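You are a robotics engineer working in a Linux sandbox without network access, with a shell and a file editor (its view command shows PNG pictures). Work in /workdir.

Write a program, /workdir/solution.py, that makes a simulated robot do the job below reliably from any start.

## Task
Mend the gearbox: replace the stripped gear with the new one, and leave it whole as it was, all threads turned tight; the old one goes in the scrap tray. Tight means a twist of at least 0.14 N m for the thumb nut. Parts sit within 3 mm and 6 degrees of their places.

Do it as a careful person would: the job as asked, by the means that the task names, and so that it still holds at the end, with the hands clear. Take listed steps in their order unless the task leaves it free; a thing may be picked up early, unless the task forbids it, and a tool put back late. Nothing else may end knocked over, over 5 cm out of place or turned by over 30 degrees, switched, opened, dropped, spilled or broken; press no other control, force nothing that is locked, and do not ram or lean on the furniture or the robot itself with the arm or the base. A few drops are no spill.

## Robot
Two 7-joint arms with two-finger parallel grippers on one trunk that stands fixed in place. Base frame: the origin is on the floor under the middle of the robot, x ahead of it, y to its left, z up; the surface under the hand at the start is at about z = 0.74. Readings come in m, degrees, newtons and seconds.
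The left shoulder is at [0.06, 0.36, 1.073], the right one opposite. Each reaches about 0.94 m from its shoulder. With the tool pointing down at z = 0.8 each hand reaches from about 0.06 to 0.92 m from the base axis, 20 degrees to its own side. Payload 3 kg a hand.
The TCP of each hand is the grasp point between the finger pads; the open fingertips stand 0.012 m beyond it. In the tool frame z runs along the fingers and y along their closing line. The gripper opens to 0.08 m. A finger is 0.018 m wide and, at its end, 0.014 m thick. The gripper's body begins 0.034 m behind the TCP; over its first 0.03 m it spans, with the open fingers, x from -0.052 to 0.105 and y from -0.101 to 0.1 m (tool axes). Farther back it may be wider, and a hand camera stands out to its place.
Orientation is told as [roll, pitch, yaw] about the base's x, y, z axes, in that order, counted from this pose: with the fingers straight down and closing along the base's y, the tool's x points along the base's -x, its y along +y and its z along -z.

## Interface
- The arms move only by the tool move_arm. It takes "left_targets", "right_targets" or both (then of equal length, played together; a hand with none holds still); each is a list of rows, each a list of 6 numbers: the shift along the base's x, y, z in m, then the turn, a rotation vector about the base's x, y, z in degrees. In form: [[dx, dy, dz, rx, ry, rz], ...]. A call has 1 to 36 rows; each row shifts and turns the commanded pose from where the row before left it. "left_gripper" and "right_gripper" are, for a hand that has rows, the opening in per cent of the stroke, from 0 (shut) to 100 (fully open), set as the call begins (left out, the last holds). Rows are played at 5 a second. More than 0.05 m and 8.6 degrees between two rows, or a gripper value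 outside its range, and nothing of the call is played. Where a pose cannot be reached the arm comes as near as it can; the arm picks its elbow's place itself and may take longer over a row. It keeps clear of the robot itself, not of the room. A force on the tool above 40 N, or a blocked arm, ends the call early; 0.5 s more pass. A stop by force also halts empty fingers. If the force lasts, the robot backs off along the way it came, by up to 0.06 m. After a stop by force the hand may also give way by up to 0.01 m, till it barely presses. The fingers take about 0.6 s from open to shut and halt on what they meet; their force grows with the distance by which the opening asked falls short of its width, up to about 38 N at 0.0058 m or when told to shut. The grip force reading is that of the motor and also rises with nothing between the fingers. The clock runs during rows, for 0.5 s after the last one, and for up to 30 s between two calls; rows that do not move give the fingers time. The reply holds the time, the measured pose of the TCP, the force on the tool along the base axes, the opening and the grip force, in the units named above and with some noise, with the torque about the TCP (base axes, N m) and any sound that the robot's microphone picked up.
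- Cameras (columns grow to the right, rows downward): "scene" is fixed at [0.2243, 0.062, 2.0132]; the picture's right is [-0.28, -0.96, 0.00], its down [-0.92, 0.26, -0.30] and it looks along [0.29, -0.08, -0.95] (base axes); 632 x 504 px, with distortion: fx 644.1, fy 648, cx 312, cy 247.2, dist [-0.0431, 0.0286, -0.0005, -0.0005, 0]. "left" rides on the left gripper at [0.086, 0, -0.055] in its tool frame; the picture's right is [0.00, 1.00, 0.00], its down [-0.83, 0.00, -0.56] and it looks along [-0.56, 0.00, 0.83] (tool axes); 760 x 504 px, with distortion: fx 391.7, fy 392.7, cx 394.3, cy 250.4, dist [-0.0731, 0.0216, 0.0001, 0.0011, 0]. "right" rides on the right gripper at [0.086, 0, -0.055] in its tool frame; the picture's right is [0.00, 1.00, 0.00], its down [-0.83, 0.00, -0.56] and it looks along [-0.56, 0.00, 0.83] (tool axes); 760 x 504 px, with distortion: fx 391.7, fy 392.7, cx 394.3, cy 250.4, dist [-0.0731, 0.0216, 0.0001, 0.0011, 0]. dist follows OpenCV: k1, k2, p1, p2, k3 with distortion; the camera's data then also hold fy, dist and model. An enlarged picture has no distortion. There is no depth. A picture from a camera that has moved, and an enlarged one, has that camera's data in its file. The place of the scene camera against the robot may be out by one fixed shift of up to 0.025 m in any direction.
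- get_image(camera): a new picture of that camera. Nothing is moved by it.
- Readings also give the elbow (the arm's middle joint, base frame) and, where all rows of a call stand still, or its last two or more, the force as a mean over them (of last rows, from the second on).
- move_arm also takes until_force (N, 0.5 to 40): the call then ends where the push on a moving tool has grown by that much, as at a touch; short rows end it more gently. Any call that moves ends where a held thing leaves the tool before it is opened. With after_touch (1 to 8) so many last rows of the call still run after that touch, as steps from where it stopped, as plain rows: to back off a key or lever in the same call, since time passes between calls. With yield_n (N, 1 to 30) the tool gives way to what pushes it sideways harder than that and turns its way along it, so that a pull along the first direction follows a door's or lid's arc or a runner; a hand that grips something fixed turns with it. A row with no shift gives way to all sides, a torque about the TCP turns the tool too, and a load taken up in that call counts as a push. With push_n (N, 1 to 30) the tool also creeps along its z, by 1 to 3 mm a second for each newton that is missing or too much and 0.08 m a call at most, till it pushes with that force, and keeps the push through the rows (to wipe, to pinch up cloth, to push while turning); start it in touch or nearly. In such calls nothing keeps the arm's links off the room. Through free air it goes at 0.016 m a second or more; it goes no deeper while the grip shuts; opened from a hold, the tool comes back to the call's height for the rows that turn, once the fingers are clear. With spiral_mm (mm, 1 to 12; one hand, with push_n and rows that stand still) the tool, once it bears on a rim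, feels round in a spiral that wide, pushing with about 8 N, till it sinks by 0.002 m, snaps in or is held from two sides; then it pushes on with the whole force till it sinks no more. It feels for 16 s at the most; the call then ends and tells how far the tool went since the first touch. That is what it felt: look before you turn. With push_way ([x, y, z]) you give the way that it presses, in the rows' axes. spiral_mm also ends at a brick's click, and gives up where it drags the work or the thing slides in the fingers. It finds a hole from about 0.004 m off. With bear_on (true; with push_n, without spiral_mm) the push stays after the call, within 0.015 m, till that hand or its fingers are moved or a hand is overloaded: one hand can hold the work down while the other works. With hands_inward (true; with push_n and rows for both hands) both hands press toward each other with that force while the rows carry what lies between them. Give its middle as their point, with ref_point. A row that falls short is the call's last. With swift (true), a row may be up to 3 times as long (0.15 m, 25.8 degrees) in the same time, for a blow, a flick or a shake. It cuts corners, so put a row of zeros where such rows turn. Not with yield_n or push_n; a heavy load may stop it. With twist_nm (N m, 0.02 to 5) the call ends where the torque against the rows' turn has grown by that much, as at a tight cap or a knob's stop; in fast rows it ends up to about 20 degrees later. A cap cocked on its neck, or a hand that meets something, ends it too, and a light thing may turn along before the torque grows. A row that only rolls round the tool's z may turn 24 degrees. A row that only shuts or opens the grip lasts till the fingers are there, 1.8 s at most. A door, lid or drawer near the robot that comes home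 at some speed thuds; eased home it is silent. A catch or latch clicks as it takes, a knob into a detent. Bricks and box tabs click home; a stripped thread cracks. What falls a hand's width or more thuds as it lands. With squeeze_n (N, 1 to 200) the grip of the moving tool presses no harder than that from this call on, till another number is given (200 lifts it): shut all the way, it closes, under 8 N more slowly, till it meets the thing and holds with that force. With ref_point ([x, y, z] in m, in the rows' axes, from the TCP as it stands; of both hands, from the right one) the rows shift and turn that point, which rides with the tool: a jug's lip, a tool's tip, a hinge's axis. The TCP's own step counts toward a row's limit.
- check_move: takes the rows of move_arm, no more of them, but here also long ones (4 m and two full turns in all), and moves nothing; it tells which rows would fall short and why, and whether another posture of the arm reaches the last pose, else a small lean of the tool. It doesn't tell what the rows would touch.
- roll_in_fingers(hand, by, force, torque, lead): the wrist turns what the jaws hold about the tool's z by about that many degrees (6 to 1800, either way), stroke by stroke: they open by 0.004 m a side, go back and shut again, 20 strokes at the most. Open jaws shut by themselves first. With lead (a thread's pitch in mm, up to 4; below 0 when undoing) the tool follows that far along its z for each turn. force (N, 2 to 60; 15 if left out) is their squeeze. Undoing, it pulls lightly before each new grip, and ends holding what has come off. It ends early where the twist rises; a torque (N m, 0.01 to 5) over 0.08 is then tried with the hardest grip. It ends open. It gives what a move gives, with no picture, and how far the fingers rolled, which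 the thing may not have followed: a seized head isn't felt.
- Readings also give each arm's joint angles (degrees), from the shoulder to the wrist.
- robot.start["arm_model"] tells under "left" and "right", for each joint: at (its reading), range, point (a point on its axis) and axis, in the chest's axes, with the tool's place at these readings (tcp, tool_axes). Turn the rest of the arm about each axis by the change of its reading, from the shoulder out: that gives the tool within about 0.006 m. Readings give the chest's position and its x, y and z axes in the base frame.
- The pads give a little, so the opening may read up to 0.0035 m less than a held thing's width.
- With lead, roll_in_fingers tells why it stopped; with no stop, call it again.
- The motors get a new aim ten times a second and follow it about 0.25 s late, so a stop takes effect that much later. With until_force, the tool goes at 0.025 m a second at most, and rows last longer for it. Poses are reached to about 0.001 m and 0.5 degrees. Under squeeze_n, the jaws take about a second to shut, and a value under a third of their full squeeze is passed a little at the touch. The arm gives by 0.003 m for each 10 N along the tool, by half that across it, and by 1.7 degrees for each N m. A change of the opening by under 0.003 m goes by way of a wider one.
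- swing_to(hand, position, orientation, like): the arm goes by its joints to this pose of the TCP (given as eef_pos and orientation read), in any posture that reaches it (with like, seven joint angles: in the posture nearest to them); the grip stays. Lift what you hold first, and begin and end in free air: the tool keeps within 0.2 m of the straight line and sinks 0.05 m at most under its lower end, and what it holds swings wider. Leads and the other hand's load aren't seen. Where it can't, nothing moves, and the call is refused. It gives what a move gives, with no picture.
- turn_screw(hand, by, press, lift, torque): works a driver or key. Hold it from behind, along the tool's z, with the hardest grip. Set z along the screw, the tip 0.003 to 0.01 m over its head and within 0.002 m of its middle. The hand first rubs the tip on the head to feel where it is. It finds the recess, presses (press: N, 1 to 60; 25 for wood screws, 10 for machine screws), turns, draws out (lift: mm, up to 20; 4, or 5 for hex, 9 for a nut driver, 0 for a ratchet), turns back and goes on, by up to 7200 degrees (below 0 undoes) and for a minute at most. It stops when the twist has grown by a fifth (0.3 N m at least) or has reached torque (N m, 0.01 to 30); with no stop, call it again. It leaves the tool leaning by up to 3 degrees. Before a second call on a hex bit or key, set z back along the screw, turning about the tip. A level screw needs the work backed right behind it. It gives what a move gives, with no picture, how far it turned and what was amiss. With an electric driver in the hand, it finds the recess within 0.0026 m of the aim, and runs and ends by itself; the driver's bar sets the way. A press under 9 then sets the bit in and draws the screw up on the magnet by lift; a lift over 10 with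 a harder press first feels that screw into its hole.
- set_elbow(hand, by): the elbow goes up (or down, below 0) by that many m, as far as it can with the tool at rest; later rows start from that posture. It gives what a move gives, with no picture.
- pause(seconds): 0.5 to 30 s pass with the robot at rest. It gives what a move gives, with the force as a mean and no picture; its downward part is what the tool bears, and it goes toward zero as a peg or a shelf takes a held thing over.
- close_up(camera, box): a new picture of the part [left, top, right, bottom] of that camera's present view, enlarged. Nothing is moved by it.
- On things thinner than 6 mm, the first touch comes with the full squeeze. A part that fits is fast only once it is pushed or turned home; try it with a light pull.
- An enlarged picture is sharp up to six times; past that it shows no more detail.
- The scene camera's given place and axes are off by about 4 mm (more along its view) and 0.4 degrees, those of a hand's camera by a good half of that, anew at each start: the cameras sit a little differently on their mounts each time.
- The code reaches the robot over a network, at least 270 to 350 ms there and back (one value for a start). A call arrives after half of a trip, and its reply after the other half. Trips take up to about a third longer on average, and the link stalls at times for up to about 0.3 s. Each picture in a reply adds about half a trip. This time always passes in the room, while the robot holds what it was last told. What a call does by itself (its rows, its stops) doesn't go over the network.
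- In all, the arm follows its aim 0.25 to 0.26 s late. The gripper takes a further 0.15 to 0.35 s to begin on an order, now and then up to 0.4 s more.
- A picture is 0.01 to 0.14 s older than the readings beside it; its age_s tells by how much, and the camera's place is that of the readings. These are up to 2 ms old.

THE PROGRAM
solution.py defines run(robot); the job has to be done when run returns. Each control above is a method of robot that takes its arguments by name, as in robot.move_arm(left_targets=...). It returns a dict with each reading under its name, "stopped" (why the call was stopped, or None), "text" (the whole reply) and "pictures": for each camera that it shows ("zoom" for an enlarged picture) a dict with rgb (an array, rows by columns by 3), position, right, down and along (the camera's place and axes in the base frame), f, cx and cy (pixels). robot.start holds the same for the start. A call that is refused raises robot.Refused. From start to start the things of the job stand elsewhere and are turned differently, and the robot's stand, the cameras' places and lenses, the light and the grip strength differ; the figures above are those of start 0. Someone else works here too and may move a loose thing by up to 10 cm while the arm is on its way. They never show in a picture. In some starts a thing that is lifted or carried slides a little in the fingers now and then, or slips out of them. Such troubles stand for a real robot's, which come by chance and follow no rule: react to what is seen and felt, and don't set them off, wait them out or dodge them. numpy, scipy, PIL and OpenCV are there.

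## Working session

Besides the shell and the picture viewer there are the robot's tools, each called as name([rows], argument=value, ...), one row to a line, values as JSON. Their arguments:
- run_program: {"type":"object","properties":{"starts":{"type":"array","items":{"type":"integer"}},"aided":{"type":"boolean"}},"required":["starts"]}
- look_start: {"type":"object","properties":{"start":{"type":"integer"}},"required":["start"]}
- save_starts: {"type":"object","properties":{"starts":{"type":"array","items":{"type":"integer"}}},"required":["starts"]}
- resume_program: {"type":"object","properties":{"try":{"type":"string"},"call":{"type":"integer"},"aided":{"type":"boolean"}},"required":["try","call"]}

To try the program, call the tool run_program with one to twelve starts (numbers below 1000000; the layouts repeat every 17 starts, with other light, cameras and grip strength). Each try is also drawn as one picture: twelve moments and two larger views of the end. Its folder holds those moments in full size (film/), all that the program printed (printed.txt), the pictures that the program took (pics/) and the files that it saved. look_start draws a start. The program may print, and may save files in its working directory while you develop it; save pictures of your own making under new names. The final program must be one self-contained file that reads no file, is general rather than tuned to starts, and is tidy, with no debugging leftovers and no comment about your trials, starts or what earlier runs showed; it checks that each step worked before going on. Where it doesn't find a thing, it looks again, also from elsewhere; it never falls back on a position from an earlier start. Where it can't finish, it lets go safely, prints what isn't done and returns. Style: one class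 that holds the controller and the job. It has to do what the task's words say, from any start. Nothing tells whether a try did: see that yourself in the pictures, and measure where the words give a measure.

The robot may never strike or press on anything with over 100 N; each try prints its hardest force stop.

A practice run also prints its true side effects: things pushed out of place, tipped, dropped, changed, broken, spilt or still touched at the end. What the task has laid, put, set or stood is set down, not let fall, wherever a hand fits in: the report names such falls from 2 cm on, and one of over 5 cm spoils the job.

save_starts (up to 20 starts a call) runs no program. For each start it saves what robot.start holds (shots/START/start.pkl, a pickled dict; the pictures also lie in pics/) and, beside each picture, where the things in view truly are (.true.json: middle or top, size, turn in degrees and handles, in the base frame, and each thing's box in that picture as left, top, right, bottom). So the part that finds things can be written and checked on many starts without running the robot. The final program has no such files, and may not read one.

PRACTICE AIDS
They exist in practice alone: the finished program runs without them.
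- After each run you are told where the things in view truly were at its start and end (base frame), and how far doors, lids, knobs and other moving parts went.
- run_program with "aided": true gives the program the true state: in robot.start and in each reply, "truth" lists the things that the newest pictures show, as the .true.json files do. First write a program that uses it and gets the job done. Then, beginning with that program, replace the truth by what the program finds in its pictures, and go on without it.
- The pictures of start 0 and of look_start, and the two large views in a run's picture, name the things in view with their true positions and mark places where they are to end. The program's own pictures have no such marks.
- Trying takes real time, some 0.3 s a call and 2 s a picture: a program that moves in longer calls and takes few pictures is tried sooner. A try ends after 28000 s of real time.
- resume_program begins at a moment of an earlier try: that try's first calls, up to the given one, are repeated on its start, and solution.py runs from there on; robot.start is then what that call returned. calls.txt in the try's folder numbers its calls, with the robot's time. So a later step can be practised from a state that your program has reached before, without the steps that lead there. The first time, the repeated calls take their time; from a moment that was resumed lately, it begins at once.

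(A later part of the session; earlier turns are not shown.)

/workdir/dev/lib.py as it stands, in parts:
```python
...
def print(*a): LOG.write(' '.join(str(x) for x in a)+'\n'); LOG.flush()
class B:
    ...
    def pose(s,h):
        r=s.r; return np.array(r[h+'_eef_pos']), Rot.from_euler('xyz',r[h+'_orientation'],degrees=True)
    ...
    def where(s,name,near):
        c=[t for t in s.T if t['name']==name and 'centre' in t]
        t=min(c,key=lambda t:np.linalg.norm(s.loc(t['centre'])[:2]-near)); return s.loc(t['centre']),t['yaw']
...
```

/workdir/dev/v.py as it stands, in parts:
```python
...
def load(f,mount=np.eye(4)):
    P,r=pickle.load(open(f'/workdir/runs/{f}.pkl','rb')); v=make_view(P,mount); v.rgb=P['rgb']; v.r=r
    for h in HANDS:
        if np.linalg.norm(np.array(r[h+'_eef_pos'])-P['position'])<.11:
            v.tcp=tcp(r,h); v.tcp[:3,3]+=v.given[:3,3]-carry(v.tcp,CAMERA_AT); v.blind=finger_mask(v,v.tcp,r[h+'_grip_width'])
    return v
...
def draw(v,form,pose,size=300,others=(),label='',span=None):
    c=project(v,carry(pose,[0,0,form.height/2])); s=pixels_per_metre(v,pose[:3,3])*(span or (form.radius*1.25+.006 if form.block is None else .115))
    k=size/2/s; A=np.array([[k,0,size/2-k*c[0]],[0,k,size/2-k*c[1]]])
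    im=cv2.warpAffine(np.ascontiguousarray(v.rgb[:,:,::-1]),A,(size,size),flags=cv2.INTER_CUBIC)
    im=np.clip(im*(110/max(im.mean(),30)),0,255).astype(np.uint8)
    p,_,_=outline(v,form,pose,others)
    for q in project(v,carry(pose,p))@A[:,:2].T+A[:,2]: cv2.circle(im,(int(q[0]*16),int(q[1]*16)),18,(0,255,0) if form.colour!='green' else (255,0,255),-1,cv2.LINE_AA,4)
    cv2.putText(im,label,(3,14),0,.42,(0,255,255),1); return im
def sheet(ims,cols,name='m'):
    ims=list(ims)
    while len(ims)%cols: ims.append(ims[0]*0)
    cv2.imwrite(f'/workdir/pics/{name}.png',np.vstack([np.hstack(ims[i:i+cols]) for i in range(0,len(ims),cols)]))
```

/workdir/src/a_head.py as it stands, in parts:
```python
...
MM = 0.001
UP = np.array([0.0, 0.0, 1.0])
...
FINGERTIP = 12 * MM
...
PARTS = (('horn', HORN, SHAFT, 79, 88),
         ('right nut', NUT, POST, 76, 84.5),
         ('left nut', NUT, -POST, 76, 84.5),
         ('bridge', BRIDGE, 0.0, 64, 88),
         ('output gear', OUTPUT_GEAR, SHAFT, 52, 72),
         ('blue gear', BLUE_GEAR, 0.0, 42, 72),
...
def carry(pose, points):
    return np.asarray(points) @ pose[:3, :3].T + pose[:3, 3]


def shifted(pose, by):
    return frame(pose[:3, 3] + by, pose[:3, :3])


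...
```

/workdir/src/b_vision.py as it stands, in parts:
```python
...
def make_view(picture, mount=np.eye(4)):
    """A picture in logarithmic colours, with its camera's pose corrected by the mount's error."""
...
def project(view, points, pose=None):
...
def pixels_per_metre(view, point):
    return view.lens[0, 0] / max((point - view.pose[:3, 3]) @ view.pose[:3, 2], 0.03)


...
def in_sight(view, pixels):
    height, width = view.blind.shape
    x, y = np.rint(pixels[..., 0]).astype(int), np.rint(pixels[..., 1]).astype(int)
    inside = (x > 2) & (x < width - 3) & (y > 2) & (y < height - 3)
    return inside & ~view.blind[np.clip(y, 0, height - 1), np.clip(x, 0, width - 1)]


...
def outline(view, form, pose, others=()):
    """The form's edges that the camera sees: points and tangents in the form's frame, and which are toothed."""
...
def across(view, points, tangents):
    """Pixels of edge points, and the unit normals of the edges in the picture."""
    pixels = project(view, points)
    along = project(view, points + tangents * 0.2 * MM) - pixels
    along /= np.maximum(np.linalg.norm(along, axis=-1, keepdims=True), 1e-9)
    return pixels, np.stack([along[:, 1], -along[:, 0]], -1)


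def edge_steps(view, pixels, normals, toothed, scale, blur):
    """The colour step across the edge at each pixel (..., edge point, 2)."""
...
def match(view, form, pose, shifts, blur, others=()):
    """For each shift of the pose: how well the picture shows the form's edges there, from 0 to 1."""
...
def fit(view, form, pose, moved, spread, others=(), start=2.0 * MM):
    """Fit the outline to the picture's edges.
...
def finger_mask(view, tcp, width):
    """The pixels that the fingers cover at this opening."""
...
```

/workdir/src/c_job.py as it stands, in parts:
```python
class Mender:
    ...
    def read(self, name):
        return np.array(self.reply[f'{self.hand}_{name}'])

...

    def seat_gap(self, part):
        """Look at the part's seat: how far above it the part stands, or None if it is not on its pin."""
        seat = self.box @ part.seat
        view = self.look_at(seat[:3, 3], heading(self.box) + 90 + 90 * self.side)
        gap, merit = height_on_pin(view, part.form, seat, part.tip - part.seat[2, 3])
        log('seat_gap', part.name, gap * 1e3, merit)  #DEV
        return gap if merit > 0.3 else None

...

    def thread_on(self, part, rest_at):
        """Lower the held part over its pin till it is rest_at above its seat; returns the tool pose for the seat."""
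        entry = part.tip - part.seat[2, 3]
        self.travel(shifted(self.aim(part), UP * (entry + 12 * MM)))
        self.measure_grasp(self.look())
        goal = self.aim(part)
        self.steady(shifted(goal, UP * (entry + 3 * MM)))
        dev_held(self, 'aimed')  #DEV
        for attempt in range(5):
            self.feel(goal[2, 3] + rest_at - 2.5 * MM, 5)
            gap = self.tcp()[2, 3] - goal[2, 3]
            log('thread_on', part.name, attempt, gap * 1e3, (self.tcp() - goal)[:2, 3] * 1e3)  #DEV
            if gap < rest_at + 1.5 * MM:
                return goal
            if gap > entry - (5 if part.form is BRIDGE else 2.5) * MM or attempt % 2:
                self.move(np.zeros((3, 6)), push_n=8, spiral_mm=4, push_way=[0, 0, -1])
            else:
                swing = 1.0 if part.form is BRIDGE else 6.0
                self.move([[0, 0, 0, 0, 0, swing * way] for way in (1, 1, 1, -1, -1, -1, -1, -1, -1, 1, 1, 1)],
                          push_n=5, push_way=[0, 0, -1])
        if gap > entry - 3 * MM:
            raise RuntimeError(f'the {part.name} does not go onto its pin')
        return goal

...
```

```bash
cd /workdir/runs && grep -h '^thread_on' 015_start*/log.txt | sed 's/thread_on //; s/  */ /g' | sort | paste - - - - ; grep -h '^seat_gap\|^tighten' 015_start*/log.txt | sed 's/seat_gap //' | sort | paste - - - - - -
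```

```text
blue gear 0 -0.10 [-0.17 -0.4 ]	blue gear 0 -0.10 [-0.25 -0.49]	blue gear 0 26.50 [ 0.4 -0.22]	blue gear 0 26.70 [ 0.37 -0.37]
blue gear 0 26.80 [-0.07 -0.09]	blue gear 0 6.15 [ 0.04 -0.89]	blue gear 1 -0.05 [ 0.24 -0.69]	blue gear 1 -0.20 [ 0.07 -0.27]
blue gear 1 -0.20 [ 0.2 -0.22]	blue gear 1 3.20 [0.13 0.51]	blue gear 2 -0.00 [-0.27 0.51]	bridge 0 -0.55 [0.62 0.2 ]
bridge 0 0.01 [-0.13 0.78]	bridge 0 19.05 [1. 0.56]	bridge 0 2.50 [-0.16 -0.34]	bridge 0 20.50 [0.89 0.69]
bridge 0 4.70 [0.62 0.05]	bridge 1 -0.20 [0.12 0.95]	bridge 1 -0.45 [-0.3 1.36]	bridge 1 0.10 [-0.11 -1.21]
bridge 1 2.40 [ 0.14 -0.04]	bridge 2 2.40 [-0.66 0.16]	bridge 3 2.40 [-0.36 0.56]	bridge 4 2.10 [0.54 0.16]
horn 0 1.70 [-1.1 -0.91]	horn 0 1.95 [0.4 0.82]	horn 0 2.40 [-0.27 -0.53]	horn 0 2.75 [ 0.61 -0.23]
horn 0 3.65 [ 0.91 -0.08]	left nut 0 4.70 [0.46 0.1 ]	left nut 0 4.80 [0.31 0.04]	left nut 0 5.05 [-0.5 -0.68]
left nut 0 7.75 [ 0.43 -0.04]	left nut 0 7.75 [0.34 0.12]	left nut 1 3.75 [-0.27 -0.24]	left nut 1 6.95 [-0.06 -0.68]
left nut 2 6.75 [-0.06 -0.58]	left nut 3 6.35 [ 0.14 -0.18]	new gear 0 -0.10 [ 0.23 -0.98]	new gear 0 -0.25 [ 0.06 -0.23]
new gear 0 -1.20 [-0.15 0.22]	new gear 0 0.50 [ 0.25 -0.17]	new gear 0 38.45 [ 0.1 -0.75]	new gear 0 7.60 [-0.7 -0.28]
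new gear 1 0.25 [-0.6 1.15]	new gear 1 2.10 [-0.5 -0.08]	new gear 2 2.30 [-0. 0.32]	new gear 3 2.30 [-0. 0.22]
new gear 4 2.30 [-0.2 -0.48]	output gear 0 -0.40 [-0.23 0.42]	output gear 0 0.00 [0.02 0.4 ]	output gear 0 0.15 [0.61 0.39]
output gear 0 12.90 [0.11 0.51]	output gear 0 17.40 [ 0.22 -0.51]	output gear 0 6.55 [-0.25 -0.45]	output gear 1 -0.30 [ 0.32 -0.61]
output gear 1 12.90 [0.41 0.51]	output gear 1 6.55 [-0.45 -0.45]	output gear 2 12.80 [-0.09 -0.49]	output gear 2 6.35 [-0.85 -1.25]
output gear 3 12.70 [ 0.01 -0.39]	output gear 3 6.35 [-0.85 -1.05]	output gear 4 12.70 [-0.39 -0.59]	output gear 4 6.25 [-0.95 -1.25]
right nut 0 4.20 [-0.21 -0.46]	right nut 0 4.95 [0.29 0.28]	right nut 0 7.30 [0.41 0.15]	right nut 0 7.40 [0.42 0.63]
right nut 0 8.60 [ 0.99 -0.13]	right nut 1 3.20 [0.12 0.63]	right nut 1 4.90 [-0.21 -0.63]	right nut 1 5.10 [-0.09 0.25]
sleeve 0 -0.25 [ 0.59 -0.25]	sleeve 0 -0.25 [0.32 1.13]	sleeve 0 -0.30 [0.3 0.34]	sleeve 0 -0.60 [0.1 0.88]
sleeve 0 18.40 [0.05 0.42]	sleeve 0 20.05 [-0.08 -1.25]	sleeve 1 -0.20 [0.05 0.72]	sleeve 1 -3.75 [-0.18 0.35]
blue gear -0.14 0.49	blue gear -0.38 0.37	blue gear -0.64 0.48	blue gear 0.23 0.56	blue gear 0.25 0.48	blue gear 0.33 0.48
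bridge -0.15 0.69	bridge -0.45 0.71	bridge -0.47 0.66	bridge -0.67 0.73	bridge -0.94 0.76	bridge 0.02 0.76
horn -0.26 0.58	horn -0.66 0.55	horn -0.71 0.54	horn -0.75 0.61	horn -0.84 0.62	left nut -0.06 0.92
left nut -0.33 0.81	left nut 0.01 0.90	left nut 0.05 0.94	left nut 0.46 0.87	new gear -0.06 0.27	new gear -0.37 0.60
new gear 0.08 0.42	new gear 0.13 0.36	new gear 0.48 0.23	new gear 39.92 0.13	output gear -0.21 0.51	output gear -0.32 0.47
output gear -0.32 0.49	output gear -0.49 0.51	output gear 0.37 0.47	output gear 0.45 0.45	right nut -0.12 0.87	right nut -0.41 0.82
right nut 0.06 0.59	right nut 0.32 0.82	right nut 0.40 0.57	sleeve -0.19 0.62	sleeve 0.24 0.50	sleeve 1.49 0.45
sleeve 1.77 0.46	sleeve 11.31 0.09	sleeve 2.97 0.37	tighten 0.23	tighten 0.24	tighten 0.24
tighten 0.24	tighten 0.24	tighten 0.24	tighten 0.25	tighten 0.29	tighten 0.30
tighten 0.31					
```

```bash
cd /workdir && cat >> dev/v.py <<'E'
NAMES={'horn': 'round horn', 'right nut': 'thumb nut', 'left nut': 'thumb nut', 'bridge': 'red bridge', 'sleeve': 'spacer sleeve'}
FORM={p[0]:p[1] for p in PARTS}
def ctx(run): return pickle.load(open(f'/workdir/runs/{run}/ctx.pkl','rb'))
def cview(run,n,c):
    P=dict(c['P']); P['rgb']=cv2.imread(f'/workdir/runs/{run}/v{n:04d}.jpg')[:,:,::-1].copy()
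    v=make_view(P,c['mount']); v.rgb=P['rgb']; v.blind=finger_mask(v,c['tcp'],c['width']); return v
def ctrue(c,name,near):
    T=[t for t in c['truth'] if t['name']==NAMES.get(name,name) and 'centre' in t]
    return min(T,key=lambda t:np.linalg.norm(np.array(t['centre'])-near)) if T else None
E
cat > dev/t9.py <<'E'
exec(open('/workdir/dev/v.py').read())
import collections
res=collections.defaultdict(list); ims=[]
for run in ['015_start0','015_start3','015_start4','015_start5','015_start6','015_start2']:
    for n,c in ctx(run).items():
        if not c['held']: continue
        f=FORM[c['held']]; v=cview(run,n,c); pose=c['tcp']@c['grasp']
        t=ctrue(c,c['held'],pose[:3,3]); true=np.array(t['centre'])+c['offset']-UP*f.height/2
        slack=f.height-f.grip+FINGERTIP
        shifts=(np.arange(-4*MM,slack,0.5*MM)[:,None,None]*-UP+np.array([-1,0,1])[:,None]*MM*c['tcp'][:3,0]).reshape(-1,3)
        g=shifted(pose,shifts[match(v,f,pose,shifts,0.4*MM).argmax()])
        p,_,share=fit(v,f,g,shifted,[1*MM,1*MM,2*MM],(),1.2*MM)
        R=c['tcp'][:3,:3].T
        e=R@(p[:3,3]-true)*1e3; e0=R@(pose[:3,3]-true)*1e3
        res[c['held'],c.get('tag','aim')].append([*e,share,*e0])
        if np.abs(e).max()>2.5 or share<.35 : print(run,n,c['held'],c.get('tag'),e,e0,round(share,2))
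        if run=='015_start0' and c.get('tag')!='lay' : ims.append(draw(v,f,p,200,label=f'{n} {share:.2f}'))
for k,r in sorted(res.items()):
    r=np.array(r); r=r[np.abs(r[:,4:]).max(1)<20]; print(k,len(r),'mean',r[:,:3].mean(0),'sd',r[:,:3].std(0),'share',r[:,3].min().round(2),r[:,3].mean().round(2))
sheet(ims,7)
E
python dev/t9.py
```

```text
015_start3 216 output gear lay [1.87 0.08 3.  ] [ 0.82  0.17 -0.58] 0.33
015_start3 305 new gear took [ 3.04  0.29 -1.56] [ 1.57  0.01 -0.78] 0.7
015_start3 369 blue gear took [ 2.91  0.08 -0.7 ] [ 1.52 -0.02 -0.08] 0.77
015_start3 401 output gear took [2.41 0.03 6.36] [ 1.1  -0.14 -0.53] 0.41
015_start4 289 stripped gear took [2.56 0.17 7.43] [ 1.07  0.29 -0.86] 0.44
015_start4 316 new gear took [ 2.51  0.67 -1.61] [ 1.18  0.3  -0.55] 0.56
015_start5 214 blue gear took [1.26 0.44 5.13] [0.35 0.37 0.67] 0.34
015_start6 333 new gear None [167.6   48.13 -78.45] [168.63  48.34 -83.97] 0.35
015_start6 428 output gear took [ 2.75 -0.66 -1.52] [ 0.99 -0.39 -0.33] 0.57
015_start6 432 output gear None [ 0.42 -0.06  4.36] [ 0.54 -0.02 -0.63] 0.4
015_start2 377 blue gear took [ 2.76 -0.04 -0.31] [1.34 0.12 0.48] 0.62
('blue gear', 'aim') 6 mean [0.72 0.06 0.01] sd [0.63 0.17 0.57] share 0.65 0.69
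('blue gear', 'lay') 6 mean [ 1.34  0.08 -0.51] sd [0.52 0.37 0.64] share 0.76 0.8
('blue gear', 'took') 13 mean [ 1.8   0.   -0.08] sd [0.67 0.26 1.63] share 0.34 0.62
('bridge', 'aim') 6 mean [-0.02 -0.22  0.27] sd [0.46 0.2  0.69] share 0.8 0.85
('bridge', 'lay') 6 mean [0.92 0.16 0.14] sd [0.37 0.26 0.62] share 0.77 0.81
('bridge', 'took') 12 mean [0.18 0.23 0.36] sd [0.49 0.37 0.51] share 0.73 0.83
('horn', 'aim') 5 mean [ 0.33 -0.14  0.69] sd [0.61 0.45 0.29] share 0.63 0.69
('horn', 'lay') 6 mean [-0.42  0.21  0.86] sd [0.44 0.41 0.4 ] share 0.68 0.71
('horn', 'took') 11 mean [0.32 0.03 0.82] sd [0.83 0.37 0.58] share 0.55 0.66
('left nut', 'aim') 5 mean [ 0.12 -0.02  0.28] sd [0.95 0.18 0.48] share 0.8 0.87
('left nut', 'lay') 5 mean [-0.02  0.27  0.32] sd [0.8  0.39 0.82] share 0.84 0.9
('left nut', 'took') 11 mean [ 0.26 -0.02  0.04] sd [0.61 0.46 0.68] share 0.79 0.89
('new gear', 'aim') 5 mean [ 1.52 -0.09 -0.78] sd [0.44 0.65 0.49] share 0.71 0.75
('new gear', 'took') 7 mean [ 1.86  0.19 -0.99] sd [1.08 0.33 0.66] share 0.39 0.51
('output gear', 'aim') 6 mean [0.38 0.01 0.9 ] sd [0.5  0.23 1.64] share 0.4 0.47
('output gear', 'lay') 6 mean [0.36 0.22 0.83] sd [1.1  0.19 1.08] share 0.33 0.46
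('output gear', 'took') 14 mean [ 1.19 -0.09  0.05] sd [1.   0.39 1.83] share 0.37 0.49
('right nut', 'aim') 5 mean [-0.25  0.21  0.11] sd [0.39 0.27 0.71] share 0.73 0.83
('right nut', 'lay') 6 mean [-0.24 -0.13  0.07] sd [0.53 0.21 0.43] share 0.8 0.86
('right nut', 'took') 12 mean [ 0.37  0.11 -0.12] sd [0.76 0.21 0.54] share 0.85 0.9
('sleeve', 'aim') 6 mean [-0.45  0.12  0.83] sd [0.68 0.3  0.63] share 0.4 0.6
('sleeve', 'lay') 6 mean [ 0.37  0.16 -0.18] sd [0.84 0.4  0.77] share 0.67 0.83
('sleeve', 'took') 13 mean [0.42 0.04 0.59] sd [0.93 0.27 0.65] share 0.54 0.72
('stripped gear', 'aim') 6 mean [ 1.26  0.07 -0.8 ] sd [0.7  0.24 0.38] share 0.72 0.77
('stripped gear', 'lay') 6 mean [ 1.59 -0.12 -0.83] sd [0.47 0.39 0.37] share 0.73 0.8
('stripped gear', 'took') 6 mean [ 1.96 -0.1   0.53] sd [0.43 0.31 3.11] share 0.44 0.53
```

View /workdir/pics/m.png

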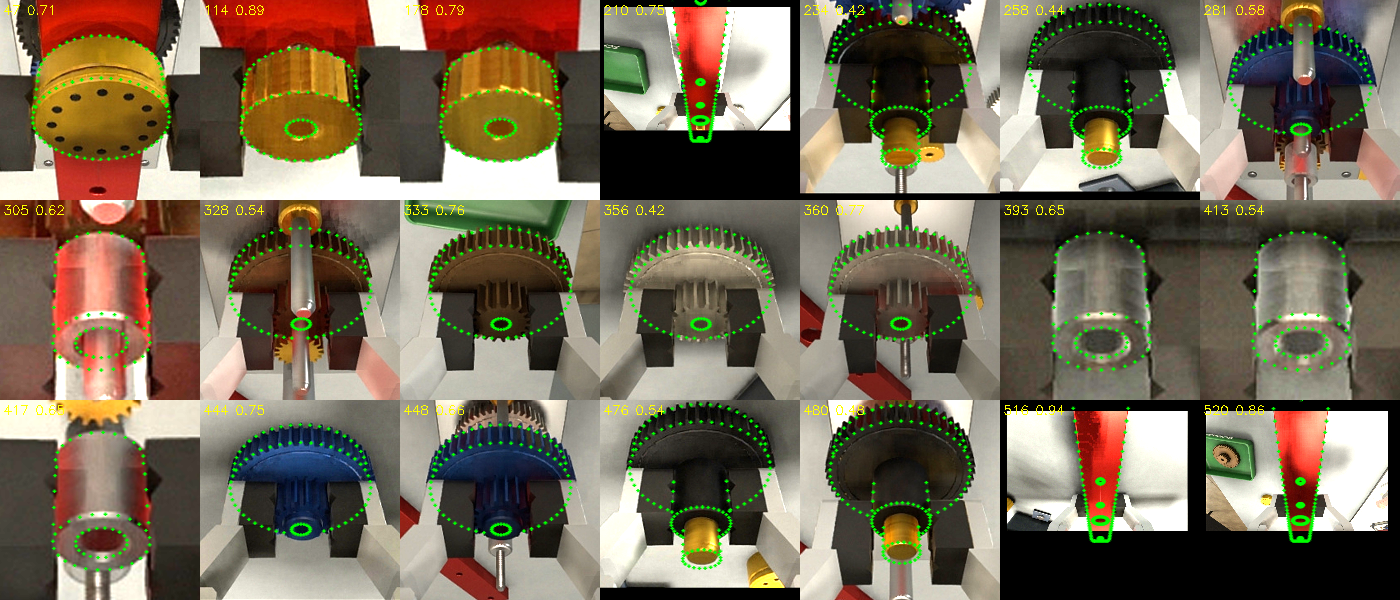

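```bash
cd /workdir && cat > dev/t9.py <<'E'
exec(open('/workdir/dev/v.py').read())
import collections
res=collections.defaultdict(list); ims=[]
for run in ['015_start0','015_start3','015_start4','015_start5','015_start6','015_start2','015_start10','015_start1']:
    for n,c in ctx(run).items():
        if not c['held']: continue
        f=FORM[c['held']]; v=cview(run,n,c); pose=c['tcp']@c['grasp']
        t=ctrue(c,c['held'],pose[:3,3]); true=np.array(t['centre'])+c['offset']-UP*f.height/2
        slack=f.height-f.grip+FINGERTIP
        zs=np.arange(-4*MM,slack,0.25*MM)
        shifts=(zs[:,None,None]*-UP+np.array([-.7,0,.7])[:,None]*MM*c['tcp'][:3,1]).reshape(-1,3)
        m=match(v,f,pose,shifts,0.3*MM).reshape(len(zs),-1).max(1)
        i=m.argmax(); second=m[np.abs(zs-zs[i])>2.5*MM].max()
        e=(pose[2,3]-zs[i]-true[2])*1e3; e0=np.linalg.norm(pose[:3,3]-true)*1e3
        if e0<20: res[c['held']].append([e,m[i],m[i]-second])
        if abs(e)>2 or m[i]<.35 : print(run,n,c['held'],c.get('tag'),round(e,1),round(e0,1),round(m[i],2),round(second,2)); ims.append(draw(v,f,shifted(pose,-UP*zs[i]),200,label=f'{n} {m[i]:.2f}'))
for k,r in sorted(res.items()):
    r=np.array(r); print(k,len(r),'err',r[:,0].mean().round(2),r[:,0].std().round(2),'merit',r[:,1].min().round(2),r[:,1].mean().round(2),'margin',r[:,2].min().round(2),r[:,2].mean().round(2))
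sheet(ims,7)
E
python dev/t9.py
```

```text
015_start0 258 output gear took -8.9 1.0 0.63 0.6
015_start3 216 output gear lay -3.4 1.0 0.64 0.62
015_start3 405 output gear None -5.0 1.7 0.72 0.69
015_start4 289 stripped gear took -2.6 1.4 0.75 0.74
015_start6 333 new gear None 77.2 194.5 0.49 0.48
015_start6 432 output gear None -4.4 0.8 0.75 0.69
015_start2 289 stripped gear took -3.0 1.0 0.78 0.75
015_start1 328 stripped gear None 113.8 172.7 0.25 0.24
015_start1 331 stripped gear lay 37.0 33.3 0.25 0.25
015_start1 337 stripped gear None 113.5 167.6 0.25 0.24
015_start1 340 stripped gear lay 32.6 405.5 0.07 0.07
015_start1 346 stripped gear None 111.6 170.7 0.25 0.24
015_start1 349 stripped gear None 35.6 299.6 0.18 0.14
blue gear 29 err -0.29 0.67 merit 0.75 0.84 margin 0.0 0.09
bridge 28 err -0.12 0.67 merit 0.72 0.8 margin 0.24 0.39
horn 26 err -0.45 0.61 merit 0.71 0.76 margin 0.15 0.25
left nut 25 err -0.34 0.62 merit 0.82 0.88 margin 0.41 0.49
new gear 12 err 0.32 0.38 merit 0.68 0.76 margin 0.08 0.18
output gear 30 err -0.4 2.21 merit 0.63 0.71 margin 0.0 0.07
right nut 27 err -0.2 0.67 merit 0.82 0.87 margin 0.41 0.5
sleeve 29 err -0.18 0.6 merit 0.61 0.75 margin 0.15 0.29
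stripped gear 116 err 0.51 0.69 merit 0.67 0.86 margin 0.01 0.2
```

```bash
cd /workdir && cat > dev/t9.py <<'E'
exec(open('/workdir/dev/v.py').read())
import collections
def match2(view, form, pose, shifts, blur, s0, wt):
    points, tangents, toothed = outline(view, form, pose, ())
    points = carry(pose, points)
    _, normals = across(view, points, tangents @ pose[:3, :3].T)
    pixels = project(view, points + shifts[:, None])
    steps = edge_steps(view, pixels, normals, toothed, pixels_per_metre(view, pose[:3, 3]), blur)
    seen = in_sight(view, pixels)*np.where(toothed,wt,1)
    return (seen * steps ** 2 / (steps ** 2 + s0 ** 2)).sum(1) / np.maximum(seen.sum(1), 0.6 * np.where(toothed,wt,1).sum())
res=collections.defaultdict(list); ims=[]
for run in ['015_start0','015_start3','015_start4','015_start5','015_start6','015_start2','015_start10','015_start1']:
    for n,c in ctx(run).items():
        if not c['held'] or 'gear' not in c['held']: continue
        f=FORM[c['held']]; v=cview(run,n,c); pose=c['tcp']@c['grasp']
        t=ctrue(c,c['held'],pose[:3,3]); true=np.array(t['centre'])+c['offset']-UP*f.height/2
        slack=f.height-f.grip+FINGERTIP
        zs=np.arange(-4*MM,slack,0.25*MM)
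        shifts=(zs[:,None,None]*-UP+np.array([-.7,0,.7])[:,None]*MM*c['tcp'][:3,1]).reshape(-1,3)
        for s0,wt in ((.15,.2),(.4,1),(.4,.2),(1,1),(1,.3)):
            m=match2(v,f,pose,shifts,0.3*MM,s0,wt).reshape(len(zs),-1).max(1)
            i=m.argmax(); second=m[np.abs(zs-zs[i])>2.5*MM].max()
            e=(pose[2,3]-zs[i]-true[2])*1e3; e0=np.linalg.norm(pose[:3,3]-true)*1e3
            if e0<20: res[c['held'],s0,wt].append([e,m[i],second/m[i]])
for k,r in sorted(res.items()):
    r=np.array(r); print(k,len(r),'err',r[:,0].mean().round(2),r[:,0].std().round(2),np.abs(r[:,0]).max().round(1),'merit',r[:,1].min().round(2),r[:,1].mean().round(2),'ratio',r[:,2].max().round(2),r[:,2].mean().round(2))
E
python dev/t9.py
```

```text
('blue gear', 0.15, 0.2) 29 err -0.68 1.63 6.3 merit 0.7 0.84 ratio 1.0 0.82
('blue gear', 0.4, 0.2) 29 err -0.22 0.66 1.3 merit 0.39 0.58 ratio 0.99 0.68
('blue gear', 0.4, 1) 29 err -0.25 0.65 1.3 merit 0.43 0.57 ratio 0.96 0.8
('blue gear', 1, 0.3) 29 err -0.33 0.82 3.0 merit 0.14 0.24 ratio 0.98 0.64
('blue gear', 1, 1) 29 err -1.12 2.73 11.0 merit 0.16 0.24 ratio 1.0 0.77
('new gear', 0.15, 0.2) 12 err 0.34 0.42 1.2 merit 0.62 0.79 ratio 0.9 0.65
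('new gear', 0.4, 0.2) 12 err 0.4 0.43 1.2 merit 0.3 0.48 ratio 0.68 0.52
('new gear', 0.4, 1) 12 err 0.34 0.42 1.2 merit 0.35 0.44 ratio 0.95 0.72
('new gear', 1, 0.3) 12 err 0.38 0.42 1.2 merit 0.09 0.17 ratio 0.78 0.55
('new gear', 1, 1) 12 err 0.36 0.4 1.2 merit 0.1 0.15 ratio 0.95 0.69
('output gear', 0.15, 0.2) 30 err 0.22 1.3 4.4 merit 0.59 0.66 ratio 0.99 0.85
('output gear', 0.4, 0.2) 30 err 0.91 0.49 1.9 merit 0.35 0.41 ratio 0.89 0.77
('output gear', 0.4, 1) 30 err -0.12 2.2 9.7 merit 0.38 0.46 ratio 0.97 0.88
('output gear', 1, 0.3) 30 err 0.92 0.47 1.9 merit 0.14 0.19 ratio 0.88 0.75
('output gear', 1, 1) 30 err -0.4 2.6 9.7 merit 0.16 0.21 ratio 1.0 0.9
('stripped gear', 0.15, 0.2) 116 err 0.49 0.8 4.0 merit 0.63 0.88 ratio 0.95 0.7
('stripped gear', 0.4, 0.2) 116 err 0.46 1.12 8.1 merit 0.35 0.62 ratio 0.96 0.58
('stripped gear', 0.4, 1) 116 err 0.45 1.04 7.4 merit 0.33 0.58 ratio 0.99 0.67
('stripped gear', 1, 0.3) 116 err 0.4 1.26 8.1 merit 0.13 0.25 ratio 0.98 0.54
('stripped gear', 1, 1) 116 err 0.48 0.81 4.0 merit 0.11 0.24 ratio 1.0 0.62
```

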